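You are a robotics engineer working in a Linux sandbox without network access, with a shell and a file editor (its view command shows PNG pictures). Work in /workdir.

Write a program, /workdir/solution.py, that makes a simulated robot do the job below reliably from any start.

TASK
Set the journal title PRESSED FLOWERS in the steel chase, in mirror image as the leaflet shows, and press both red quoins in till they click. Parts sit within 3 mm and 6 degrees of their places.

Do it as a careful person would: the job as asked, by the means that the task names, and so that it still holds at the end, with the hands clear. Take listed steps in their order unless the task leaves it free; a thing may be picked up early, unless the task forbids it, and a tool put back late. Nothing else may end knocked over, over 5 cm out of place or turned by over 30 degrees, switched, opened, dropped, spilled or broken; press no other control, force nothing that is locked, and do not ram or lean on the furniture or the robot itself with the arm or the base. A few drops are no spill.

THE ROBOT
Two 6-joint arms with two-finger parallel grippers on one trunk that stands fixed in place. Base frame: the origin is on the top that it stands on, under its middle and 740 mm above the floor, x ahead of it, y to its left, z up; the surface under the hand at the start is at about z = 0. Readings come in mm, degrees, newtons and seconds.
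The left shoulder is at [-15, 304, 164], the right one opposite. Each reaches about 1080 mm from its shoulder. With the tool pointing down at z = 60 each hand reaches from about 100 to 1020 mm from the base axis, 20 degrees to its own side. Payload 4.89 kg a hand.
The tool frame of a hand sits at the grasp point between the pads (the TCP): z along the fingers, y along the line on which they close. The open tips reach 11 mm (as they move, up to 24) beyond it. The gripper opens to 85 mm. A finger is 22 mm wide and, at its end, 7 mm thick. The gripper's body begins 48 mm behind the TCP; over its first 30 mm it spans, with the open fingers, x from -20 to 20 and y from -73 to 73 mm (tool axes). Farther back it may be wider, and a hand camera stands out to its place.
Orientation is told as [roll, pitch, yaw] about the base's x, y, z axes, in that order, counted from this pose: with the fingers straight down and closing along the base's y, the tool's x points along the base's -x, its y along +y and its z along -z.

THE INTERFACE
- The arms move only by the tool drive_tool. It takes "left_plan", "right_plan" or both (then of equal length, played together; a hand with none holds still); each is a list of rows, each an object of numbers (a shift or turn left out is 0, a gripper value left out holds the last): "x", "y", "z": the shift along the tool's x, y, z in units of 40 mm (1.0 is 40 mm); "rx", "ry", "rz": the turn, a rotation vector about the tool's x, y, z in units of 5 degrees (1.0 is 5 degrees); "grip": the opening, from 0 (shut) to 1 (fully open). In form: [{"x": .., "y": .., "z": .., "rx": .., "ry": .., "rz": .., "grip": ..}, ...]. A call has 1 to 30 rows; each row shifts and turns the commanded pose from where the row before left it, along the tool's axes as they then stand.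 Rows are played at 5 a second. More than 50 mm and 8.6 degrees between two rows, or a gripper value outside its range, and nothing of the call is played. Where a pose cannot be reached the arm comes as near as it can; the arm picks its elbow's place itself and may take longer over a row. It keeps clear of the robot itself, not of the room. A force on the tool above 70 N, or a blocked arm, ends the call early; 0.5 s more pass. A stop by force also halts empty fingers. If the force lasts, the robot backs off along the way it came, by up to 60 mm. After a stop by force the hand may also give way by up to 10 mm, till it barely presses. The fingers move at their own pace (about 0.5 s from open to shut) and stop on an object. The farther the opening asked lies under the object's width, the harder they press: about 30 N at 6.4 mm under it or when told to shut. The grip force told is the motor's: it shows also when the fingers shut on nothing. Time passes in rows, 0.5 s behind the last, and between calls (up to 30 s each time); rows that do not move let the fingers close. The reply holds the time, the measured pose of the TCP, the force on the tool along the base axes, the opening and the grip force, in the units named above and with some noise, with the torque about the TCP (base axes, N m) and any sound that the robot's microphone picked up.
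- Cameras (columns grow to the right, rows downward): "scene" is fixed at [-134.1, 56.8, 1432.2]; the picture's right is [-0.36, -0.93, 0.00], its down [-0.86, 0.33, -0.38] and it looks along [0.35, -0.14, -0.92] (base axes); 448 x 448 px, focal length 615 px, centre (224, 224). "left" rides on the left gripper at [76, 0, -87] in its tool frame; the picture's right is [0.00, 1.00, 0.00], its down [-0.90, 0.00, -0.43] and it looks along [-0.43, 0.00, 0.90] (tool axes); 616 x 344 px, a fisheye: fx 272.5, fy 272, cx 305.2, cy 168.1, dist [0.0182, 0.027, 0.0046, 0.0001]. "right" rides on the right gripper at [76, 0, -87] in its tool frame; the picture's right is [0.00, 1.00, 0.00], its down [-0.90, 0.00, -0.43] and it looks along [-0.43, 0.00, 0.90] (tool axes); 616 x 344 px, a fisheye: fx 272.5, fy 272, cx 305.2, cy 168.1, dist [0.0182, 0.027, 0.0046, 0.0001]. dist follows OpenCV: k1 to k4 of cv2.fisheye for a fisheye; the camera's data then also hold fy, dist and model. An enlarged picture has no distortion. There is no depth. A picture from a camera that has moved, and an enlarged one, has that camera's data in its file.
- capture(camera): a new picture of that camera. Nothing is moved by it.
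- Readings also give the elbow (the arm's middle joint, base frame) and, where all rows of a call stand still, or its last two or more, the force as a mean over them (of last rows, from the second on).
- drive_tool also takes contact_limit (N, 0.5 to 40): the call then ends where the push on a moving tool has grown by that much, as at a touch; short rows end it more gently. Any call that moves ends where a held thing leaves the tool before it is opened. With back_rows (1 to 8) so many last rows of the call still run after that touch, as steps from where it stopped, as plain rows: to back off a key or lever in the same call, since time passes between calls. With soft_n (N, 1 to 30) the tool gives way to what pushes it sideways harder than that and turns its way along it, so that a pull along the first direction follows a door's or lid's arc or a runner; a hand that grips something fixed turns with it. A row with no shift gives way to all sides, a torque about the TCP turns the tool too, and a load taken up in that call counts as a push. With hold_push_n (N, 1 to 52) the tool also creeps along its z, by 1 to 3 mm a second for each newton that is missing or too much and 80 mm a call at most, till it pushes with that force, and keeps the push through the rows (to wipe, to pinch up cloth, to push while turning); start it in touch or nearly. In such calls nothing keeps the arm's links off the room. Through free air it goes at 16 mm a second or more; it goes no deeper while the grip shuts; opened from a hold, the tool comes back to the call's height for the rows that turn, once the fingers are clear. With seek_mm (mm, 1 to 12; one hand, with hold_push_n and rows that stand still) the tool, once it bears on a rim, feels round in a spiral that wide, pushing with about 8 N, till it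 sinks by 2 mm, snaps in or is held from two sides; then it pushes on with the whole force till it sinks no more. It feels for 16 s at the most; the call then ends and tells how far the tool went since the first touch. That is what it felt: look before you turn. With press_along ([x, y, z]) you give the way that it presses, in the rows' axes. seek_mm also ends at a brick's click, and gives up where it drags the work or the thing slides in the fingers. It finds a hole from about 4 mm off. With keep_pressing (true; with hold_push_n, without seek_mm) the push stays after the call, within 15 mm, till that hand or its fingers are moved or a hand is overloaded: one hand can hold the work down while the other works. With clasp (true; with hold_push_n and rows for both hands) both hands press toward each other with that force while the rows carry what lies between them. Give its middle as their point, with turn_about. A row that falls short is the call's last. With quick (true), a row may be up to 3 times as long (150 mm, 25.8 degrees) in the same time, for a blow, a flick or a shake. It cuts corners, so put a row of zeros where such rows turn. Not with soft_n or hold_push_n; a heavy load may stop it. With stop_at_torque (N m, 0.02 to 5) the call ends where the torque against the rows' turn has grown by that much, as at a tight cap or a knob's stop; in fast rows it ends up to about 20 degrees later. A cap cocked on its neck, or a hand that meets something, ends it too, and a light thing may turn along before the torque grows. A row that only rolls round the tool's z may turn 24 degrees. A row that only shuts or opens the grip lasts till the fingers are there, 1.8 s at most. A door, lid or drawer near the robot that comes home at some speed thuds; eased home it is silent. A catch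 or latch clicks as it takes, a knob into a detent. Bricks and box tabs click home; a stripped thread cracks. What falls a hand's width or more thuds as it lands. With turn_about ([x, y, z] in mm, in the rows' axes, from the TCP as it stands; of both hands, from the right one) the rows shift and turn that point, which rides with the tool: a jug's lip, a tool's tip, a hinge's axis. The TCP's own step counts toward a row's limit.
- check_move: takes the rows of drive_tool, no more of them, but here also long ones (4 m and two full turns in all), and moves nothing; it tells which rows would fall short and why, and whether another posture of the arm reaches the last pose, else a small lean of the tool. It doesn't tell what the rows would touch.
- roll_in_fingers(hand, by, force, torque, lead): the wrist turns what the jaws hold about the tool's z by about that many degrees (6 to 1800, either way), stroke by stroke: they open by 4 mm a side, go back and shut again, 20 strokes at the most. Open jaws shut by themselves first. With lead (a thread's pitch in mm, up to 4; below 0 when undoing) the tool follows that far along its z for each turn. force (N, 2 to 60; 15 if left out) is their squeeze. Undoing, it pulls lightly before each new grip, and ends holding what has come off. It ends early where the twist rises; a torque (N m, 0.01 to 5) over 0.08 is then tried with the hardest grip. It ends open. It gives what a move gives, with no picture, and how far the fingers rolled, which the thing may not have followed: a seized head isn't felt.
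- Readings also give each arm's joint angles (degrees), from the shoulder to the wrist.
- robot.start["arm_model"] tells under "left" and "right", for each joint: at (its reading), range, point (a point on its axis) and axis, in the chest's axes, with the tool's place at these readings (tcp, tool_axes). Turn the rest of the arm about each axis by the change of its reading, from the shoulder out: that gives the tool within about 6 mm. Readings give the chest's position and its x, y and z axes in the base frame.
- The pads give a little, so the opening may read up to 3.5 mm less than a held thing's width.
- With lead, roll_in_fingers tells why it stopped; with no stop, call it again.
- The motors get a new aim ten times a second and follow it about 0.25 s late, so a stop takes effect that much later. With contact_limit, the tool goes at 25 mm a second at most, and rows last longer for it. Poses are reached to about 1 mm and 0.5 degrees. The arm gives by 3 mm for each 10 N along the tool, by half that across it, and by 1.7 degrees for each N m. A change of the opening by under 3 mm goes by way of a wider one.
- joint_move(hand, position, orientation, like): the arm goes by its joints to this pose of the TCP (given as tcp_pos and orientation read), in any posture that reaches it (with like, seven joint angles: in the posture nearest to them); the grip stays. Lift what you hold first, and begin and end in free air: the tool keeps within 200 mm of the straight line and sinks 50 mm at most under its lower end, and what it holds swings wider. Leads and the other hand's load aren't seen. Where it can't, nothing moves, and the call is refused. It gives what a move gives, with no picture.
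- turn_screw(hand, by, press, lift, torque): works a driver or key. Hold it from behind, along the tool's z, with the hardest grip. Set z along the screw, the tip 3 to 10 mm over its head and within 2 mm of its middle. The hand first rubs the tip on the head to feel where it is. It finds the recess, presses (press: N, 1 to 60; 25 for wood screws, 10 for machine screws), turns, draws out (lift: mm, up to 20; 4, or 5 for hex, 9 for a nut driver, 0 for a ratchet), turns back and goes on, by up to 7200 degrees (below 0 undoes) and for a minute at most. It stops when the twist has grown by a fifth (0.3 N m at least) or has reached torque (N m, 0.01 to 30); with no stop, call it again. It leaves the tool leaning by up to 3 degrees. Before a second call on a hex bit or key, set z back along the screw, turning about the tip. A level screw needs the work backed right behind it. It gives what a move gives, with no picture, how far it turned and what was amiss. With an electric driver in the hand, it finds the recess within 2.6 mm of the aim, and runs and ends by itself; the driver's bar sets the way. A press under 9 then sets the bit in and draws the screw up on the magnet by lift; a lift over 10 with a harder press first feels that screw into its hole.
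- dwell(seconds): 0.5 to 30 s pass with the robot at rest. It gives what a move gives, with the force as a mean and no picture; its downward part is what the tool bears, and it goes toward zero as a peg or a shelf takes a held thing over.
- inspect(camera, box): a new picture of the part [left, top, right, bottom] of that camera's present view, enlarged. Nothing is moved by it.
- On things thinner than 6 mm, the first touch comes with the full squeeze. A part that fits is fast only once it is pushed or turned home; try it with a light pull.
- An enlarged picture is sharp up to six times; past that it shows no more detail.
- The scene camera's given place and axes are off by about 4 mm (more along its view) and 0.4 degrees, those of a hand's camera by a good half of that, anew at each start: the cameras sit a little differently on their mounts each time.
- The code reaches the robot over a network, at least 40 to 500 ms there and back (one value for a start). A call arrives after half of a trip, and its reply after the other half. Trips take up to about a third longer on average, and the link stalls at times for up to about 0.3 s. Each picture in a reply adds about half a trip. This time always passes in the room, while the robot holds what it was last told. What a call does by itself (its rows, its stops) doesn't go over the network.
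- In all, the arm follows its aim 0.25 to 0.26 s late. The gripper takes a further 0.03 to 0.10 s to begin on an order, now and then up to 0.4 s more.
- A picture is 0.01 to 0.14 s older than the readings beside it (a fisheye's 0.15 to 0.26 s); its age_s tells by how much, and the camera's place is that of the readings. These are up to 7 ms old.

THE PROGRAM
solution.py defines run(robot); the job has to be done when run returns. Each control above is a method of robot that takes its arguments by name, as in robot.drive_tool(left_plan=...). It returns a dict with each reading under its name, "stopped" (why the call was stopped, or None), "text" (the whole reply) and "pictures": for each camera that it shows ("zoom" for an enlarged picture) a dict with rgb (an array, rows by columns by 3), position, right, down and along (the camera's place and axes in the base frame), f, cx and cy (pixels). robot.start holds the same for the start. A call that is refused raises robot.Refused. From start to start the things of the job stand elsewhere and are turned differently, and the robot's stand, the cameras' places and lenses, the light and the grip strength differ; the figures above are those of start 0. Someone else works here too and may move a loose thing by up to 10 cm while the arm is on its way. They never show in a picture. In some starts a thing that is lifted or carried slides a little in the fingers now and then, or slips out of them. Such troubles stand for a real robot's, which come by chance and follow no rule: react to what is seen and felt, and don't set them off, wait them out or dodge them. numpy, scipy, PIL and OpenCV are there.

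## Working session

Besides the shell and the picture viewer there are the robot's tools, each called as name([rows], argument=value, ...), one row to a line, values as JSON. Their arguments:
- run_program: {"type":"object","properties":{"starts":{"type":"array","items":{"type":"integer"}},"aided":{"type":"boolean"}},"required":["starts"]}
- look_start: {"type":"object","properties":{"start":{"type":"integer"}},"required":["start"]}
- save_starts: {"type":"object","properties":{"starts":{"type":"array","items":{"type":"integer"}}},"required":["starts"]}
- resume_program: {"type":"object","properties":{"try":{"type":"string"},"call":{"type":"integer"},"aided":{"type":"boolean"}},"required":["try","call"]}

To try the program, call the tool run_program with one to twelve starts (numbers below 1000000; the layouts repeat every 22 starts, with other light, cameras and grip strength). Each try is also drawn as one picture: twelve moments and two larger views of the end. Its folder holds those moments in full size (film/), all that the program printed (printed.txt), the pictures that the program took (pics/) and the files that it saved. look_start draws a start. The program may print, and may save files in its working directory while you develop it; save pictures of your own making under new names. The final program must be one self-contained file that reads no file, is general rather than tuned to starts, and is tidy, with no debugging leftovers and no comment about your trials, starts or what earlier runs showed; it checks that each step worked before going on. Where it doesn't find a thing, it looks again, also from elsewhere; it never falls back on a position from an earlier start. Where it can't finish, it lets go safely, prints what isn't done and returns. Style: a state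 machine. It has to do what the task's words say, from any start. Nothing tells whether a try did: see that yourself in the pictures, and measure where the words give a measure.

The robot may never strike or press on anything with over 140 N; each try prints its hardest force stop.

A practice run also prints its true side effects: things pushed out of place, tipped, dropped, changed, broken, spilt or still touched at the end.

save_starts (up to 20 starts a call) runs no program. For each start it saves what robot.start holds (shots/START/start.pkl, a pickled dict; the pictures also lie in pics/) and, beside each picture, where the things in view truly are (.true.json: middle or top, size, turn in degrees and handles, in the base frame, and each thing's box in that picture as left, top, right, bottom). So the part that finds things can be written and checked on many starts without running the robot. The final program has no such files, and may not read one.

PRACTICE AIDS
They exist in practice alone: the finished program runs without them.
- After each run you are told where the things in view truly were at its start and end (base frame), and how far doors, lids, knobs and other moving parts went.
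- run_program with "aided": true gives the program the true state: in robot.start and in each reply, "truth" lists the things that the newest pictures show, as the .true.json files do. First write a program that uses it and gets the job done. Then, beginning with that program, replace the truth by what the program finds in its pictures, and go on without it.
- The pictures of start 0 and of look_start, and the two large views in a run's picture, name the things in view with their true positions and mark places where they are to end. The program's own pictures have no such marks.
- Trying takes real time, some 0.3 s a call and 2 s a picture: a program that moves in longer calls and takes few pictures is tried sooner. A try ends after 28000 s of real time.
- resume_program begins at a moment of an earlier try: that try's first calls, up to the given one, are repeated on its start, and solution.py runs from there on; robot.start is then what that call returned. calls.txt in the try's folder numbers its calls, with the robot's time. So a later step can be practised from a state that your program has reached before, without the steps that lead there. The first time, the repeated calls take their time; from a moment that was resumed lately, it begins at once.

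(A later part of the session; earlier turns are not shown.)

View /workdir/dev/v.png

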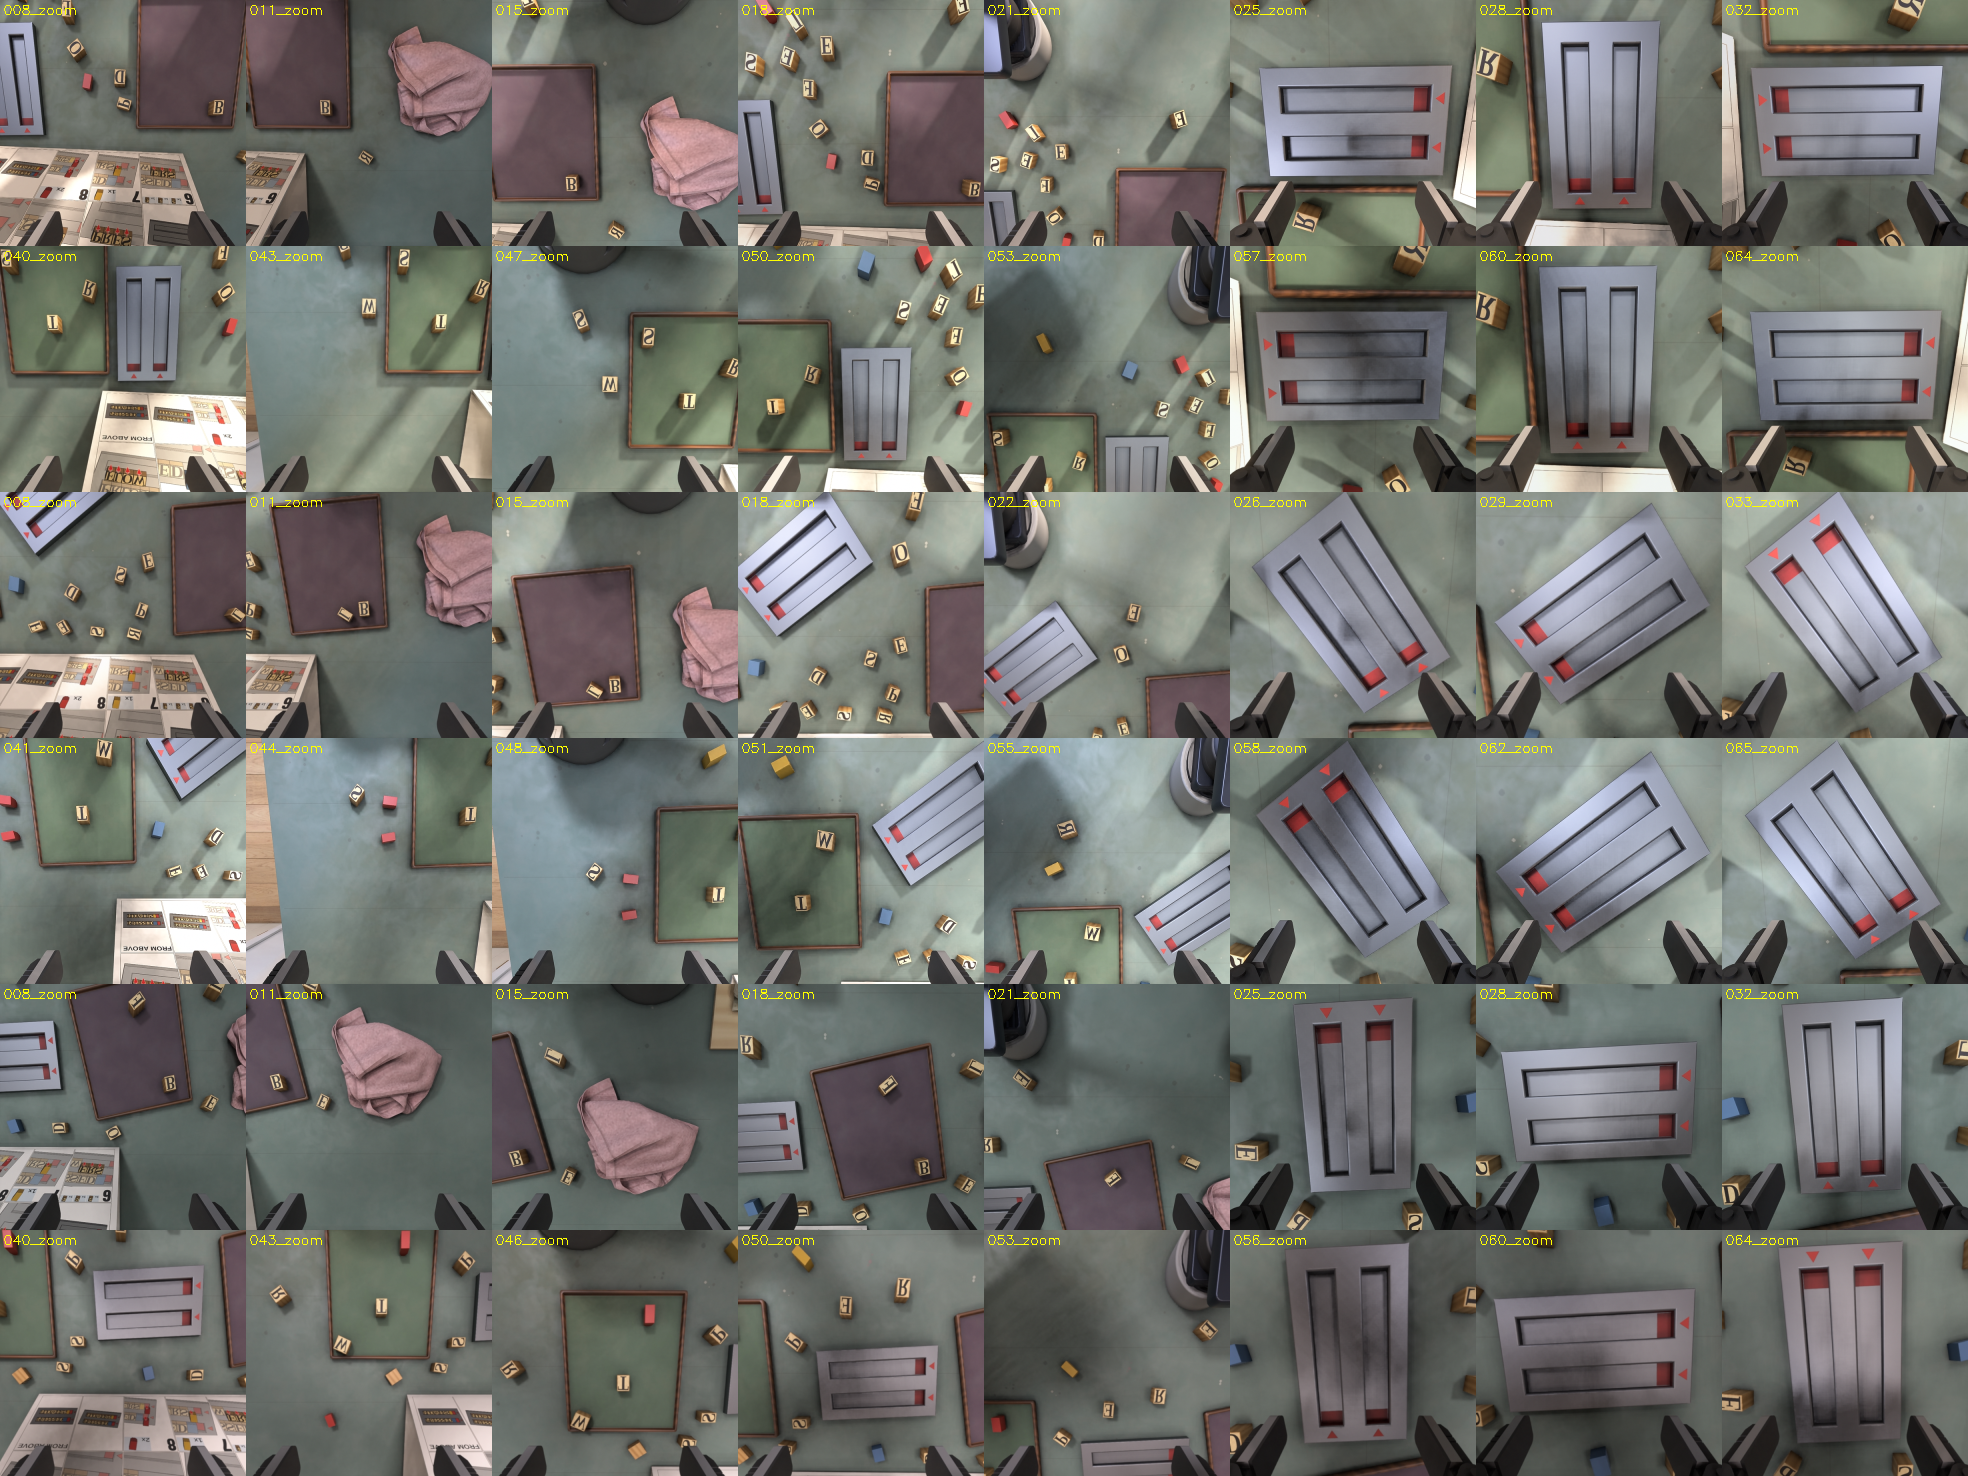

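```bash
cd /workdir; ls; ls dev src runs; cat src/00_head.py src/20_motion.py
```

```text
dev
pics
runs
shots
solution.py
src
start0
dev:
base.py
build.sh
chase0.py
collect.py
colors.py
kin.py
m0.png
m1.png
m2.png
m2.py
m3.png
montage.py
rect.py
t.py
v.png
v.py
v2.png

runs:
002_start1
004_start7
005_start7
006_start7
007_start11
008_start7
009_start7
010_start16
010_start36
010_start37
010_start39
010_start8
010_start9

src:
00_head.py
20_motion.py
"""Sets PRESSED FLOWERS in the steel chase, in mirror image, and locks both rows with the red quoins.

Units are mm, degrees and newtons, in the robot's base frame unless said otherwise.
"""
import base64
import itertools
import math
import zlib

import cv2
import numpy as np
from scipy import ndimage
from scipy.optimize import least_squares
from scipy.spatial.transform import Rotation

# The robot.
TOOL_DOWN = np.diag([-1.0, 1.0, -1.0])
FULL_OPENING = 85.0
PAD_HALF_WIDTH = 11.0
CAMERA_AXES = np.array([[0.0, -0.902, -0.431], [1.0, 0.0, 0.0], [0.0, -0.431, 0.902]])   # in the tool frame
CAMERA_PLACE = np.array([76.0, 0.0, -87.5])
MAST_POLE = (np.array([0.0, 0.0, 110.0]), np.array([-170.0, 0.0, 900.0]), 22.0)

# --------------------------------------------------------------------------- geometry
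# A tool pose is (x, y, z, roll, pitch, yaw); its yaw is not wrapped, so it also tells the wrist's turn.


def wrap(degrees):
    return (degrees + 180.0) % 360.0 - 180.0


def unit(v):
    return v / np.linalg.norm(v, axis=-1, keepdims=True)


def turn(axis, degrees):
    return Rotation.from_euler(axis, degrees, degrees=True).as_matrix()


def heading(v):
    return math.degrees(math.atan2(v[1], v[0]))


def axes_of(pose):
    return turn("xyz", np.asarray(pose, float)[..., 3:]) @ TOOL_DOWN


def pose_of(position, axes):
    return np.r_[position, Rotation.from_matrix(axes @ TOOL_DOWN).as_euler("xyz", degrees=True)]


def shifted(pose, by):
    return np.r_[pose[:3] + by, pose[3:]]


def tip_reach(opening):
    """How far the finger tips stand beyond the TCP."""
    return 24.3 - 57.2 + math.sqrt(57.2 ** 2 - (opening / 2 - 6.2) ** 2)


class Frame:
    """A rigid placement: axes in columns, and an origin."""

    def __init__(self, axes, origin):
        self.axes = np.asarray(axes, float)
        self.origin = np.asarray(origin, float)

    @classmethod
    def flat(cls, x, y, z, yaw):
        return cls(turn("z", yaw), (x, y, z))

    @classmethod
    def tool(cls, pose):
        return cls(axes_of(pose), pose[:3])

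    @property
    def yaw(self):
        return heading(self.axes[:, 0])

    def __call__(self, points):
        return np.asarray(points, float) @ self.axes.T + self.origin

    def __matmul__(self, other):
        return Frame(self.axes @ other.axes, self(other.origin))

    def inverse(self):
        return Frame(self.axes.T, -self.origin @ self.axes)

    def nudged(self, step):
        """Shifted by step[:3] and turned about its origin by the rotation vector step[3:] (radians)."""
        return Frame(cv2.Rodrigues(np.array(step[3:], float))[0] @ self.axes, self.origin + step[:3])


class Box:
    """An obstacle, with the distance to keep from it."""

    def __init__(self, frame, size, margin):
        self.frame, self.half, self.margin = frame, np.asarray(size, float) / 2, margin

    def distance(self, points):
        over = np.abs((points - self.frame.origin) @ self.frame.axes) - self.half
        return np.linalg.norm(np.maximum(over, 0), axis=-1) + np.minimum(over.max(-1), 0)


def capsule_distance(points, start, end, radius):
    """Points (poses, n, 3) against one capsule for each pose."""
    start, along = start[..., None, :], (end - start)[..., None, :]
    share = np.clip(((points - start) * along).sum(-1) / (along * along).sum(-1), 0, 1)
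    return np.linalg.norm(points - start - share[..., None] * along, axis=-1) - radius


def hand_balls(opening):
    """The hand as balls (x, y, z, radius) in the tool frame."""
    tip, half = tip_reach(opening), opening / 2
    balls = [(0, 0, -70, 24), (0, 0, -105, 42), (0, 0, -140, 42), (83, 0, -98, 23), (55, 0, -115, 14),
             (-44, -10, -92, 20), (-44, 10, -92, 20)]
    for s in (-1, 1):
        for x in (-10.5, -5.5, 0, 5.5, 10.5):
            for y, back in ((0.5, 0.5), (6.5, 0.5), (0.5, 8), (9.5, 8), (0.5, 16), (13, 16), (13, 26)):
                balls.append((x, s * (half + y), tip - back, 0.5))
        for x in (-8, 8):
            balls += [(x, s * (half + 17), tip - 46, 13), (x, s * (half / 2 + 37), tip - 68, 13),
                      (x, s * 60, -66, 14), (x, s * 35, -70, 14)]
    return np.array(balls, float)


def interpolate(path, step, swing):
    """Poses along a path of way points, at most step mm and swing degrees apart."""
    poses = [path[0]]
    for a, b in zip(path[:-1], path[1:]):
        count = math.ceil(max(np.linalg.norm(b[:3] - a[:3]) / step, np.linalg.norm(b[3:] - a[3:]) / swing, 1))
        poses += list(np.linspace(a, b, count + 1)[1:])
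    return np.array(poses)


def rows_along(poses):
    """The rows of drive_tool that lead from the first pose through the others."""
    axes, rows = axes_of(poses), []
    for i in range(len(poses) - 1):
        shift = (poses[i + 1, :3] - poses[i, :3]) @ axes[i] / 40
        spin = Rotation.from_matrix(axes[i].T @ axes[i + 1]).as_rotvec(degrees=True) / 5
        rows.append(dict(zip(("x", "y", "z", "rx", "ry", "rz"), map(float, np.r_[shift, spin]))))
    return rows


# --------------------------------------------------------------------------- arms


class Arm:
    """One arm: its readings, its shape for collision tests and its moves."""

    def __init__(self, robot, name):
        self.robot, self.name = robot, name
        self.side = 1 if name == "left" else -1
        self.base = np.add(robot.start["chest position"], robot.start["arm_model"][name]["point"][0])
        self.park = np.r_[self.base[:2] + (-90, self.side * 500), 300, 0, 0, self.side * 20]
        self.mount = Frame(np.eye(3), np.zeros(3))      # the true camera in the frame of the given one
        self.other = None
        self.read(robot.start)

    def read(self, reply):
        self.pose = self.unwound(np.r_[reply[self.name + "_tcp_pos"], reply[self.name + "_orientation"]])
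        self.opening = reply[self.name + "_opening"]
        self.force = np.array(reply.get(self.name + "_mean force", reply[self.name + "_ft_force"]), float)
        self.text = reply["text"]

    def solve(self, poses):
        """For each pose: how far it is within the joints' ranges, the last joint's angle, the links as capsules."""
        poses = np.atleast_2d(poses)
        axes, up = axes_of(poses), np.array([0.0, 0.0, 1.0])
        tool_x, tool_z = axes[:, :, 0], axes[:, :, 2]
        hub = poses[:, :3] - 242 * tool_z
        out = hub - self.base
        radius = np.hypot(out[:, 0], out[:, 1])
        bearing = np.arctan2(out[:, 1], out[:, 0]) + self.side * np.arcsin(np.minimum(134 / radius, 1))
        ahead = np.c_[np.cos(bearing), np.sin(bearing), 0 * bearing]
        aside = self.side * np.cross(ahead, up)
        link = unit(self.side * np.cross(aside, tool_z))
        wrist = hub - 100 * link
        far, high = ((wrist - self.base) * ahead).sum(1), wrist[:, 2] - self.base[2]
        span = np.hypot(far, high)
        bend = np.arccos(np.clip((span ** 2 - 425 ** 2 - 392 ** 2) / (2 * 425 * 392), -1, 1))
        lean = np.arctan2(far, high) - np.arctan2(392 * np.sin(bend), 425 + 392 * np.cos(bend))
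        elbow = self.base + 425 * (np.sin(lean)[:, None] * ahead + np.cos(lean)[:, None] * up)
        rough = poses[:, 5] - np.degrees(bearing)
        exact = np.degrees(np.arctan2((np.cross(link, tool_x) * tool_z).sum(1), -(link * tool_x).sum(1)))
        twist = rough + wrap(exact - rough)
        slack = np.min([radius - 175, span - 150, 795 - span, far - 20, 164 - np.abs(twist),
                        np.degrees(lean) + 88, 50 - np.degrees(np.arcsin(np.abs((aside * tool_z).sum(1))))], axis=0)
        foot = self.base * (1, 1, 0) + 0 * ahead
        links = [(foot, foot + 45 * up, 78), (foot + 60 * up, foot + 175 * up, 62),
                 (self.base + 38 * aside, self.base + 155 * aside, 62),
                 (self.base + 138 * aside, elbow + 138 * aside, 52), (elbow + 155 * aside, elbow + 10 * aside, 60),
                 (elbow + 7 * aside, wrist - 127 * aside, 42), (wrist - 145 * aside, wrist, 42),
                 (wrist, hub, 42), (hub - 20 * tool_z, hub + 100 * tool_z, 42)]
        return slack, twist, links

    def unwound(self, pose):
        """The same pose with the yaw that the last joint can take."""
        pose = np.array(pose, float)
        pose[5] -= 360 * round(self.solve(pose)[1][0] / 360)
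        return pose

    def capsules(self):
        """The arm as it stands, with its hand."""
        tool = Frame.tool(self.pose)
        links = [(a[0], b[0], radius) for a, b, radius in self.solve(self.pose)[2]]
        return links + [(tool((0, 0, -40)), tool((0, 0, -100)), 80), (tool((0, 0, -110)), tool((83, 0, -98)), 30)]

    def clearance(self, poses, obstacles, opening, load=None):
        """The least room to spare over these poses; below 0 where one is out of reach or too near something."""
        poses = np.atleast_2d(poses)
        slack, _, links = self.solve(poses)
        room = slack.min()
        if room < 0:
            return room
        balls = hand_balls(opening)
        if load is not None:
            balls = np.vstack([balls, np.c_[load, np.zeros(len(load))]])
        hand = np.einsum("nij,kj->nki", axes_of(poses), balls[:, :3]) + poses[:, None, :3]
        counts = (4, 10, 4, 10, 5, 3, 4)
        limbs = np.concatenate([np.linspace(a, b, n, axis=1) for (a, b, _), n in zip(links[2:], counts)], axis=1)
        girth = np.repeat([radius for _, _, radius in links[2:]], counts)
        points, radii = np.concatenate([limbs, hand], axis=1), np.r_[girth, balls[:, 3]]
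        for first, own in ((sum(counts[:4]), links[:3]), (sum(counts[:6]), [links[3], links[5]])):
            for link in own:
                room = min(room, (capsule_distance(points[:, first:], *link) - radii[first:]).min() - 15)
        for link in self.other.capsules() + [MAST_POLE]:
            room = min(room, (capsule_distance(points, *link) - radii).min() - 30)
        for box in obstacles:
            if room < 0:
                break
            low = points[..., 2] - radii < box.frame.origin[2] + np.abs(box.frame.axes[2]) @ box.half + 30
            if low.any():
                gaps = box.distance(points[low]) - np.broadcast_to(radii, low.shape)[low]
                room = min(room, gaps.min() - box.margin)
        return room

    def arc(self, a, b):
        """Way points from a to b that swing round the arm's base."""
        ends = [p[:2] - self.base[:2] for p in (a, b)]
        radii = np.linspace(*np.linalg.norm(ends, axis=1), 7)
        angles = np.radians(np.linspace(*map(heading, ends), 7))
        path = np.linspace(a, b, 7)
        path[:, :2] = self.base[:2] + radii[:, None] * np.c_[np.cos(angles), np.sin(angles)]
        return list(path)

    def routes(self, start, goal, obstacles, opening, load=None):
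        """Clear paths from start to goal, the plainest first."""
        floor = min(0, self.clearance(start, obstacles, opening, load) - 0.5)

        def leg(a, b):
            for path in ([a, b], self.arc(a, b)):
                if self.clearance(interpolate(path, 15, 8), obstacles, opening, load) >= floor:
                    return path[1:]
            return None

        height, middle = max(start[2], goal[2]), (start[5] + goal[5]) / 2
        options = [[], [np.r_[start[:2], height, start[3:]], np.r_[goal[:2], height, goal[3:]]]]
        hubs = [np.array(xy) * (1, self.side) for xy in ((300, 0), (330, 180), (250, -150), (400, 350), (350, -330))]
        hubs.sort(key=lambda xy: np.linalg.norm(xy - start[:2]) + np.linalg.norm(xy - goal[:2]))
        for lift in (0, 60, 150):
            above = [np.r_[p[:2], height + lift, p[3:]] for p in (start, goal)]
            for xy in hubs:
                at = np.r_[xy, height + lift]
                for via in ([np.r_[at, 0, 0, middle]], [np.r_[at, start[3:]], np.r_[at, goal[3:]]]):
                    options += [via, [above[0]] + via + [above[1]]] if lift else [via]
        for via in options:
            path = [start]
            for stop in via + [goal]:
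                more = leg(path[-1], stop) if np.abs(stop - path[-1]).max() > 1e-6 else []
                if more is None:
                    break
                path += more
            else:
                yield path

    def allows(self, path):
        """Whether the robot's own test lets the arm follow the path."""
        poses = interpolate(path, 150, 40)[:31]
        return "fall short" not in self.robot.check_move(**{self.name + "_plan": rows_along(poses)})["text"]

    def drive(self, rows, **options):
        """Plays the rows; gives the reason if the robot stopped them early."""
        for first in range(0, len(rows), 30):
            reply = self.robot.drive_tool(**{self.name + "_plan": rows[first:first + 30]}, **options)
            self.read(reply)
            if reply["stopped"]:
                return reply["stopped"]
        return None

    def follow(self, path, step=45.0, opening=None, **options):
        """Goes from where the tool stands through the way points."""
        rows = rows_along(interpolate([self.pose] + list(path), step, 8.0))
        if opening is not None:
            rows[0]["grip"] = opening / FULL_OPENING
        return self.drive(rows, **options)

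    def settle(self, pose, within):
        """Corrects what the last move has left over."""
        for _ in range(3):
            if np.linalg.norm(self.pose[:3] - pose[:3]) < within and np.abs(self.pose[3:] - pose[3:]).max() < 0.6:
                return
            self.follow([pose])

    def grip(self, opening):
        self.drive([{"grip": opening / FULL_OPENING}, {}, {}])
```

```bash
cd /workdir; cat dev/collect.py; cat dev/base.py; cat runs/010_start8/calls.txt | head -60; ls runs/010_start8 runs/010_start8/film
```

```text
import pickle, time
def run(robot):
    L,R=Arm(robot,'left'),Arm(robot,'right');L.other=R;R.other=L
    obst=[Box(Frame.flat(-18,0,107,0),(190,60,30),8),Box(Frame.flat(0,0,45,0),(100,100,90),5),Box(Frame.flat(0,0,-20,0),(3000,3000,100),5),
          Box(Frame(turn('y',29.1),(430+73+15,20,132-8)),(34,700,302),5),Box(Frame.flat(760,0,500,0),(200,3000,1000),5)]
    log=[];truth={}
    def note(r):
        for t in r.get('truth',[]): truth[(t['name'],tuple(t['centre']))]=t
    note(robot.start)
    def go(a,goal,op=85):
        goal=a.unwound(goal)
        if a.clearance(goal,obst,op)<0: print('bad goal',a.name,goal);return False
        for path in itertools.islice(a.routes(a.pose,goal,obst,op),3):
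            if a.allows(path):
                s=a.follow(path[1:],opening=op)
                if s: print('STOP',s)
                return True
            print('not allowed',a.name,np.round(path))
        print('no route',a.name,goal);return False
    def shot(a,tag,box):
        r=robot.inspect(camera=a.name,box=box);note(r);log.append((tag,a.name,a.pose.copy(),r['pictures']['zoom']))
    def look(target,dist,yaw,pitch,off=-10):
        ax=axes_of([0,0,0,0,pitch,yaw]);ray=CAMERA_AXES@[0,math.sin(math.radians(off)),math.cos(math.radians(off))]
        return np.r_[np.array(target)-ax@(CAMERA_PLACE+dist*ray),0,pitch,yaw]
    for a in (L,R): a.follow([np.r_[a.pose[:2],max(a.pose[2],320),a.pose[3:]]])
    go(R,R.park)
    ch=[t for t in robot.start['truth'] if 'chase' in t['name']][0]
    for a in (L,R):
        s=a.side
        for x,y,z in ((490,130,280),(490,380,280),(360,370,220),(350,110,220),(200,140,220)):
            if go(a,[x,s*y,z,0,13,0]): shot(a,'survey',[160,0,450,200])
        for yaw in (-90,0,90):
            for pitch in (15,0):
                if go(a,look(ch['centre'][:2]+[13],185,s*yaw,pitch)): shot(a,'chase',[155,0,455,270]);break
        if a is L:
            for t in robot.start['truth']+list(truth.values()):
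                if t['tilt']:
                    for yaw in (0,90,45):
                        if go(a,look(t['centre'],170,yaw,0),60): shot(a,'tipped',[245,68,365,188])
                    break
        go(a,a.park)
    pickle.dump((log,list(truth.values())),open('look.pkl','wb'))
import numpy as np, cv2, pickle, time
from scipy.spatial.transform import Rotation as Rot
R0=np.diag([-1.,1,-1])
def rot_of(o): return Rot.from_euler('xyz',o,degrees=True).as_matrix()@R0
class Arm:
    def __init__(s,robot,h,st):
        s.robot=robot;s.h=h;s.r=st
        s.p=np.array(st[h+'_tcp_pos'],float);s.R=rot_of(st[h+'_orientation'])
    def rows(s,p,R,step=40,astep=7.5,n=None):
        p=np.array(p,float)
        rv=Rot.from_matrix(s.R.T@R).as_rotvec(degrees=True)
        n=n or max(1,int(np.ceil(max(np.linalg.norm(p-s.p)/step,np.linalg.norm(rv)/astep))))
        out=[];Rc=s.R.copy();d=(p-s.p)/n
        for i in range(n):
            t=Rc.T@d/40
            out.append(dict(x=t[0],y=t[1],z=t[2],rx=rv[0]/n/5,ry=rv[1]/n/5,rz=rv[2]/n/5))
            Rc=Rc@Rot.from_rotvec(rv/n,degrees=True).as_matrix()
        s.p=p;s.R=R
        return [{k:float(v) for k,v in r.items()} for r in out]
    def go(s,p,o=(0,0,0),grip=None,step=40,n=None,**kw):
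        rows=s.rows(p,rot_of(o),step=step,n=n)
        if grip is not None: rows[0]['grip']=grip/85
        for i in range(0,len(rows),30):
            s.r=s.robot.drive_tool(**{s.h+'_plan':rows[i:i+30]},**kw)
        r=s.r
        print(s.h,'go',np.round(p,1),o,'->',r[s.h+'_tcp_pos'],r[s.h+'_orientation'],r[s.h+'_ft_force'],r[s.h+'_opening'],r['stopped'],list(r.get('pictures',{})),r['time'])
        return r
def proj(cam,P):
    P=np.atleast_2d(P)-cam['position']
    x,y,z=P@cam['right'],P@cam['down'],P@cam['along']
    if cam.get('model')=='fisheye':
        r=np.hypot(x,y)+1e-9;th=np.arctan2(r,z);k=cam['dist']
        td=th*(1+k[0]*th**2+k[1]*th**4+k[2]*th**6+k[3]*th**8)
        return np.c_[cam['cx']+cam['f']*td*x/r,cam['cy']+cam['fy']*td*y/r]
    return np.c_[cam['cx']+cam['f']*x/z,cam['cy']+cam['f']*y/z]
1 1.0 s drive_tool
2 1.8 s drive_tool
3 1.9 s check_move
4 5.2 s drive_tool
5 5.3 s check_move
6 6.7 s drive_tool
7 6.8 s inspect
8 7.1 s check_move
9 9.0 s drive_tool
10 9.1 s inspect
11 9.2 s check_move
12 10.6 s drive_tool
13 10.7 s inspect
14 10.8 s check_move
15 12.8 s drive_tool
16 12.8 s inspect
17 13.0 s check_move
18 14.3 s drive_tool
19 14.4 s inspect
20 14.6 s check_move
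21 17.5 s drive_tool
22 17.6 s inspect
23 17.8 s check_move
24 20.8 s drive_tool
25 20.8 s inspect
26 21.0 s check_move
27 23.9 s drive_tool
28 24.0 s inspect
29 24.2 s check_move
30 30.9 s drive_tool
31 32.7 s drive_tool
32 32.8 s check_move
33 37.9 s drive_tool
34 38.0 s inspect
35 38.1 s check_move
36 39.9 s drive_tool
37 40.0 s inspect
38 40.1 s check_move
39 41.5 s drive_tool
40 41.5 s inspect
41 41.7 s check_move
42 43.4 s drive_tool
43 43.5 s inspect
44 43.6 s check_move
45 45.2 s drive_tool
46 45.2 s inspect
47 45.4 s check_move
48 48.4 s drive_tool
49 48.5 s inspect
50 48.6 s check_move
51 51.6 s drive_tool
52 51.7 s inspect
53 51.8 s check_move
54 54.8 s drive_tool
55 54.9 s inspect
56 55.0 s check_move
57 62.4 s drive_tool
58 63.6 s drive_tool
runs/010_start8:
calls.txt
film
film.png
look.pkl
pics
printed.txt
solution.py

runs/010_start8/film:
00_0s.png
01_5s.png
02_11s.png
03_18s.png
04_24s.png
05_31s.png
06_38s.png
07_43s.png
08_49s.png
09_55s.png
10_62s.png
11_64s.png
```

```bash
cd /workdir; cat runs/010_start8/printed.txt | head -30; echo ---; cat runs/010_start39/printed.txt | head; echo; for s in 8 9 16 17 7; do python3 -c "
import pickle,numpy as np
s=pickle.load(open('shots/$s/start.pkl','rb'))
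print($s,s['chest position'],s['chest axes'],s['arm_model']['left']['point'][0])
"; done
```

```text
bad goal left [ 473.4703475  -328.           84.23362282    0.            0.
    0.        ]
bad goal left [ 443.         -297.5296525    84.23362282    0.            0.
   90.        ]
bad goal left [ 464.54578934 -306.45421066   84.23362282    0.            0.
   45.        ]
STOP stopped in row 6 (left hand): the force on the tool passed its limit at 86 N (the readings are from after the stop); the commanded pose is now the measured one
---
STOP stopped in row 5 (left hand): the force on the tool passed its limit at 70 N (the readings are from after the stop); the commanded pose is now the measured one

8 [0.1, -0.1, 163.9] [[1.0, 0.0, 0.0], [0.0, 1.0, 0.0], [0.0, 0.0, 1.0]] [60.0, 420.0, 0.0]
9 [-0.1, -0.0, 163.9] [[1.0, 0.0004, 0.0], [-0.0004, 1.0, 0.0], [0.0, 0.0, 1.0]] [60.0, 420.0, 0.0]
16 [0.0, -0.1, 164.0] [[1.0, 0.0, 0.0], [0.0, 1.0, 0.0], [0.0, 0.0, 1.0]] [60.0, 420.0, 0.0]
17 [-0.0, -0.0, 163.9] [[1.0, 0.0004, 0.0], [-0.0004, 1.0, 0.0], [0.0, 0.0, 1.0]] [60.0, 420.0, 0.0]
7 [0.0, 0.1, 163.9] [[1.0, 0.0, 0.0], [0.0, 1.0, 0.0], [0.0, 0.0, 1.0]] [60.0, 420.0, 0.0]
```

View /workdir/runs/010_start8/film.png

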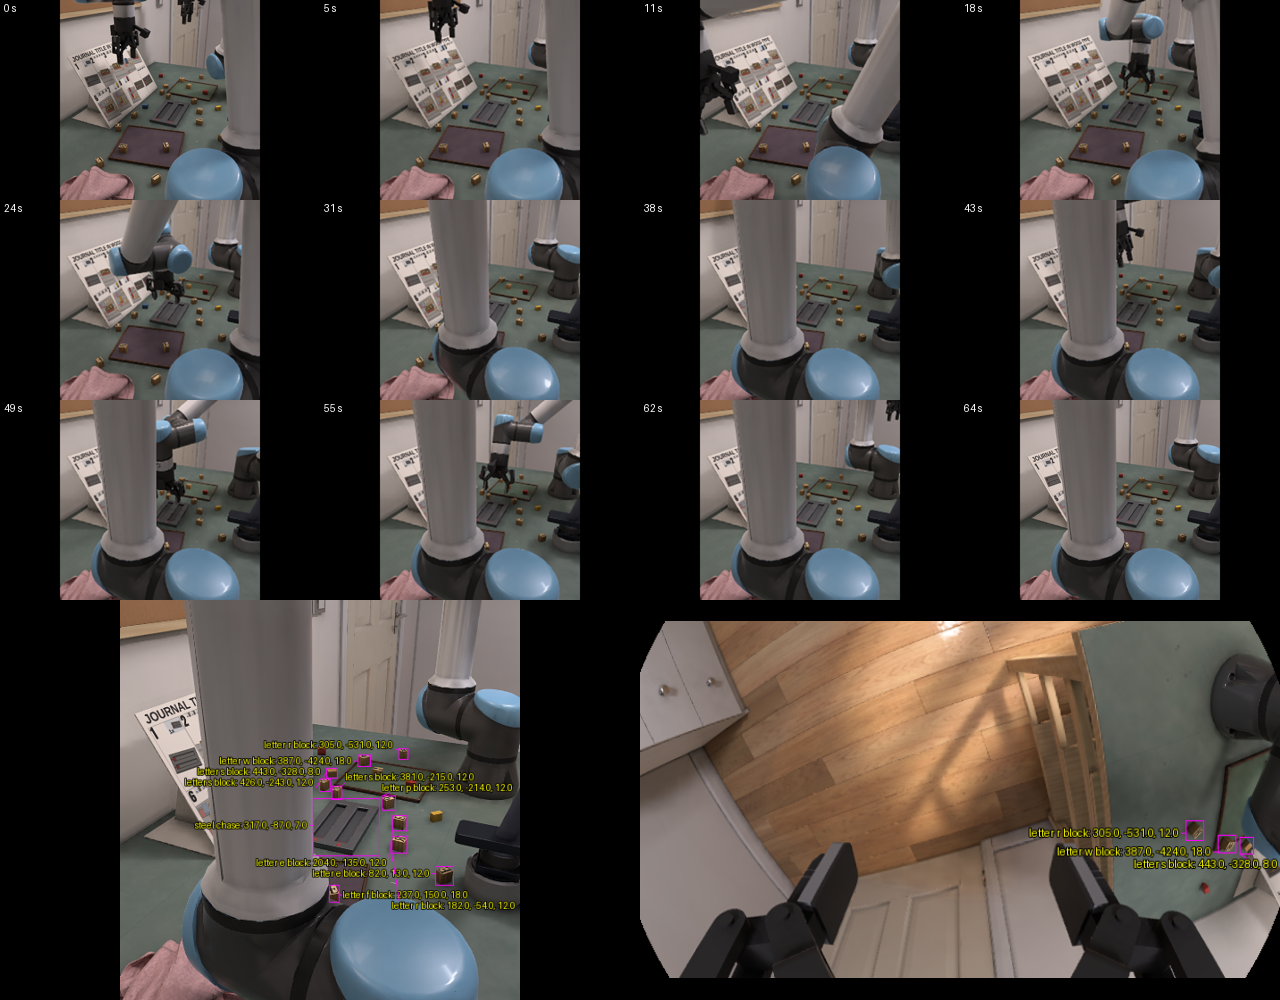

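```bash
cd /workdir; cat > dev/t.py <<'E'
def run(robot):
    s=robot.start
    print({k:s[k] for k in s if k.startswith('left_')})
    robot.capture(camera='left'); robot.capture(camera='scene')
E
cp dev/t.py solution.py
```

```text
(no output)
```

resume_program(try="runs/010_start8", call=31)

```text
start 8: the program ran to its end; ended at 33 s after 2 calls; force stops 1, the hardest at 77 N; side effects: none; picture: runs/011_start8/film.png
truly, at the start (base frame, mm): steel chase middle [317.0, -87.0, 7.0], turned -87.0 degrees; letter p block middle [253.0, -214.0, 12.0], turned -38.0 degrees; letter r block middle [305.0, -531.0, 12.0], turned -147.0 degrees; letter e block middle [394.0, 290.0, 12.0], turned -117.0 degrees; letter s block middle [381.0, -215.0, 12.0], turned -180.0 degrees; letter s block middle [426.0, -243.0, 12.0], turned 172.0 degrees; letter e block middle [204.0, -135.0, 12.0], turned 86.0 degrees; letter d block middle [440.0, 5.0, 12.0], turned 2.0 degrees; wide spacer block middle [437.0, -83.0, 10.0], turned 104.0 degrees; letter f block middle [237.0, 150.0, 18.0], turned 38.0 degrees; letter l block middle [211.0, 280.0, 12.0], turned -24.0 degrees; letter o block middle [449.0, 109.0, 12.0], turned -151.0 degrees; letter w block middle [387.0, -424.0, 18.0], turned -114.0 degrees; letter e block middle [82.0, 13.0, 12.0], turned 140.0 degrees; letter r block middle [182.0, -54.0, 12.0], turned -94.0 degrees; letter s block middle [443.0, -328.0, 8.0], turned 34.0 degrees
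truly, at the end (base frame, mm): steel chase middle [317.0, -87.0, 7.0], turned -87.0 degrees; letter p block middle [253.0, -214.0, 12.0], turned -38.0 degrees; letter r block middle [305.0, -531.0, 12.0], turned -147.0 degrees; letter e block middle [394.0, 290.0, 12.0], turned -117.0 degrees; letter s block middle [381.0, -215.0, 12.0], turned -180.0 degrees; letter s block middle [426.0, -243.0, 12.0], turned 172.0 degrees; letter e block middle [204.0, -135.0, 12.0], turned 86.0 degrees; letter f block middle [237.0, 150.0, 18.0], turned 38.0 degrees; letter w block middle [387.0, -424.0, 18.0], turned -114.0 degrees; letter e block middle [82.0, 13.0, 12.0], turned 140.0 degrees; letter r block middle [182.0, -54.0, 12.0], turned -94.0 degrees; letter s block middle [443.0, -328.0, 8.0], turned 34.0 degrees; narrow spacer block middle [139.0, -197.0, 10.0], turned 136.0 degrees; red quoin middle [227.0, -318.0, 17.0], turned 90.0 degrees; red quoin middle [529.0, -454.0, 11.0], turned 108.0 degrees; folded toddler t-shirt middle [70.0, 610.0, 36.0], turned -89.0 degrees
{'left_tcp_pos': [243.1, 884.6, 305.7], 'left_orientation': [1.6, 1.9, 31.7], 'left_ft_force': [1.1, -3.9, 0.4], 'left_moment': [0.13, 0.03, -0.01], 'left_opening': 75.8, 'left_grip_force': 0.1, 'left_joint angles': [-82.8, -0.8, 0.0, 96.9, 96.1, 92.5, -51.1], 'left_elbow': [64.6, 414.8, 588.6]}
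```

```bash
cd /workdir; ls runs/011_start8/pics; python3 dev/v.py dev/v.png 2 1 runs/011_start8/pics/*left.png runs/011_start8/pics/*scene.png; cat dev/v.py
```

```text
038_left.json
038_left.png
039_scene.json
039_scene.png
import sys,cv2,numpy as np
# usage: v.py out cols scale files...
out=sys.argv[1];cols=int(sys.argv[2]);sc=float(sys.argv[3]);fs=sys.argv[4:]
ims=[cv2.imread(f) for f in fs]
H=max(i.shape[0] for i in ims);W=max(i.shape[1] for i in ims)
T=[]
for i,f in zip(ims,fs):
    t=np.zeros((H,W,3),np.uint8);t[:i.shape[0],:i.shape[1]]=i
    t=cv2.resize(t,None,fx=sc,fy=sc,interpolation=cv2.INTER_AREA if sc<1 else cv2.INTER_CUBIC)
    cv2.putText(t,f.split('/')[-1][:-4],(3,14),0,.45,(0,255,255),1);T.append(t)
while len(T)%cols:T.append(np.zeros_like(T[0]))
cv2.imwrite(out,np.vstack([np.hstack(T[i:i+cols]) for i in range(0,len(T),cols)]))
```

View /workdir/dev/v.png

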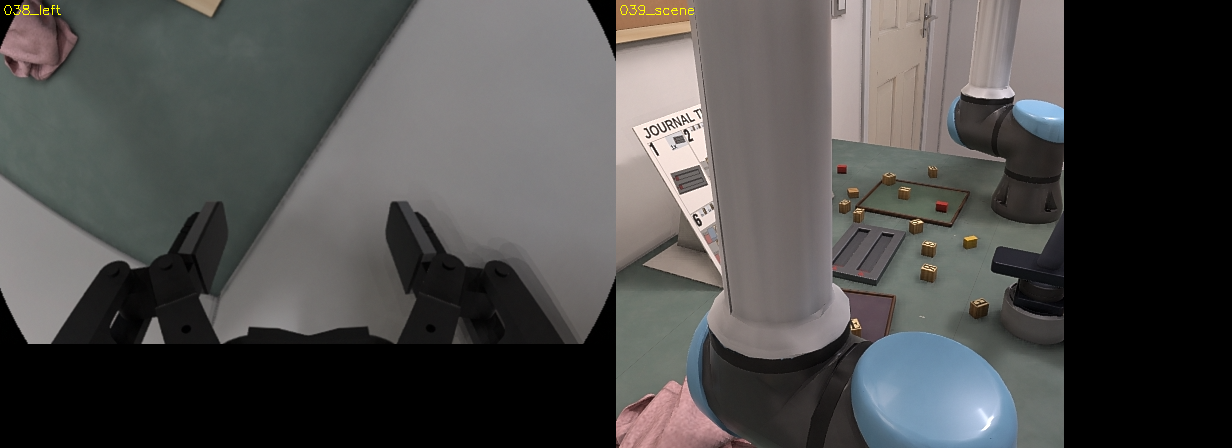

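```bash
cd /workdir
cat > dev/ls.py <<'E'
import pickle,sys,numpy as np
log,truth=pickle.load(open(sys.argv[1],'rb'))
for i,(tag,a,pose,p) in enumerate(log): print(i,tag,a,np.round(pose),round(p['f']))
print(log[0][3].keys())
print(truth[0]);print([t for t in truth if 'quoin' in t['name']][0])
E
python3 dev/ls.py runs/008_start7/look.pkl; ls runs/008_start7/pics | tr '\n' ' '; ls runs/005_start7/pics | tr '\n' ' '
```

```text
0 survey left [490. 130. 280.   0.  13.   0.] 462
1 survey left [489. 382. 278.  -0.  13.   0.] 462
2 survey left [360. 372. 221.   0.  13.   0.] 462
3 survey left [349. 110. 220.   0.  13.  -0.] 462
4 survey left [198. 139. 220.  -0.  13.  -0.] 462
5 chase left [303. -40.  95.  -0.  15. -90.] 443
6 chase left [349.  10.  92.   0.  15.   0.] 443
7 chase left [300.  58.  93.   0.  15.  90.] 443
8 close letter p block[211.0, 53.0, 12.0] left [240.  54.  62.   0.  25.   0.] 1828
9 close letter e block[277.0, 261.0, 18.0] left [309. 263.  66.  -0.  25.  -0.] 1828
10 close letter s block[55.0, -235.0, 12.0] left [  88. -238.   61.    0.   25.    0.] 1828
11 close letter s block[283.0, -400.0, 12.0] left [ 254. -354.   59.    0.   25.   79.] 1828
12 close letter e block[399.0, 69.0, 12.0] left [401.  41.  61.  -0.  25. -90.] 1828
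13 close letter d block[384.0, -82.0, 12.0] left [ 383. -114.   62.    0.   25.  -90.] 1828
14 close wide spacer block[209.0, 116.0, 10.0] left [240. 116.  56.  -0.  25.   0.] 1828
15 close letter f block[130.0, 259.0, 12.0] left [130. 227.  61.   0.  25. -90.] 1828
16 close letter l block[109.0, 167.0, 12.0] left [140. 168.  63.   0.  25.   0.] 1828
17 close letter o block[121.0, 111.0, 12.0] left [150. 111.  59.  -0.  25.  -0.] 1828
18 close letter w block[400.0, -11.0, 12.0] left [400. -38.  64.  -0.  25. -90.] 1828
19 close letter e block[440.0, 35.0, 12.0] left [ 411.   33.   63.   -0.   26. -180.] 1828
20 close letter r block[365.0, 377.0, 12.0] left [362. 347.  61.   0.  25. -90.] 1828
21 close letter s block[183.0, -45.0, 12.0] left [216. -47.  58.   1.  25.   0.] 1828
22 close T left [ 347. -222.   71.    0.   25.   -0.] 1354
23 close narrow left [ 196. -104.   56.   -0.   25.    0.] 1354
24 survey right [ 499. -129.  276.   -0.   13.   -0.] 462
25 survey right [ 486. -379.  279.    0.   13.    0.] 462
26 survey right [ 364. -369.  220.   -0.   13.   -0.] 462
27 survey right [ 347. -113.  218.   -0.   13.    0.] 462
28 survey right [ 200. -144.  221.    1.   13.    0.] 462
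29 chase right [301.  64.  91.   0.  16.  90.] 443
30 chase right [348.   8.  94.   0.  15.   0.] 443
31 chase right [301. -39.  93.  -0.  15. -90.] 443
dict_keys(['position', 'right', 'down', 'along', 'f', 'cx', 'cy', 'age_s', 'rgb'])
{'name': 'steel chase', 'centre': [300.0, 10.0, 7.0], 'size': [190.0, 112.0, 13.0], 'yaw': -90.0, 'tilt': 0, 'foot_top_z': [0.0, 13.0]}
000_left.json 000_left.png 000_right.json 000_right.png 000_scene.json 000_scene.png 008_zoom.json 008_zoom.png 011_zoom.json 011_zoom.png 015_zoom.json 015_zoom.png 018_zoom.json 018_zoom.png 022_zoom.json 022_zoom.png 026_zoom.json 026_zoom.png 029_zoom.json 029_zoom.png 033_zoom.json 033_zoom.png 036_zoom.json 036_zoom.png 040_zoom.json 040_zoom.png 043_zoom.json 043_zoom.png 047_zoom.json 047_zoom.png 051_zoom.json 051_zoom.png 054_zoom.json 054_zoom.png 058_zoom.json 058_zoom.png 061_zoom.json 061_zoom.png 065_zoom.json 065_zoom.png 068_zoom.json 068_zoom.png 072_zoom.json 072_zoom.png 075_zoom.json 075_zoom.png 079_zoom.json 079_zoom.png 082_zoom.json 082_zoom.png 086_zoom.json 086_zoom.png 089_zoom.json 089_zoom.png 097_zoom.json 097_zoom.png 100_zoom.json 100_zoom.png 103_zoom.json 103_zoom.png 107_zoom.json 107_zoom.png 110_zoom.json 110_zoom.png 114_zoom.json 114_zoom.png 117_zoom.json 117_zoom.png 121_zoom.json 121_zoom.png 000_left.json 000_left.png 000_right.json 000_right.png 000_scene.json 000_scene.png 002_left.json 002_left.png 003_zoom.json 003_zoom.png 004_zoom.json 004_zoom.png 006_left.json 006_left.png 008_zoom.json 008_zoom.png 010_left.json 010_left.png 011_zoom.json 011_zoom.png 015_left.json 015_left.png 016_zoom.json 016_zoom.png 019_left.json 019_left.png 021_zoom.json 021_zoom.png 025_left.json 025_left.png 026_zoom.json 026_zoom.png 029_left.json 029_left.png 030_zoom.json 030_zoom.png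 032_left.json 032_left.png 033_zoom.json 033_zoom.png 036_left.json 036_left.png 037_zoom.json 037_zoom.png 039_left.json 039_left.png 040_zoom.json 040_zoom.png Traceback (most recent call last):
  File "/workdir/dev/ls.py", line 5, in <module>
    print(truth[0]);print([t for t in truth if 'quoin' in t['name']][0])
                          ~~~~~~~~~~~~~~~~~~~~~~~~~~~~~~~~~~~~~~~~~~^^^
IndexError: list index out of range
```

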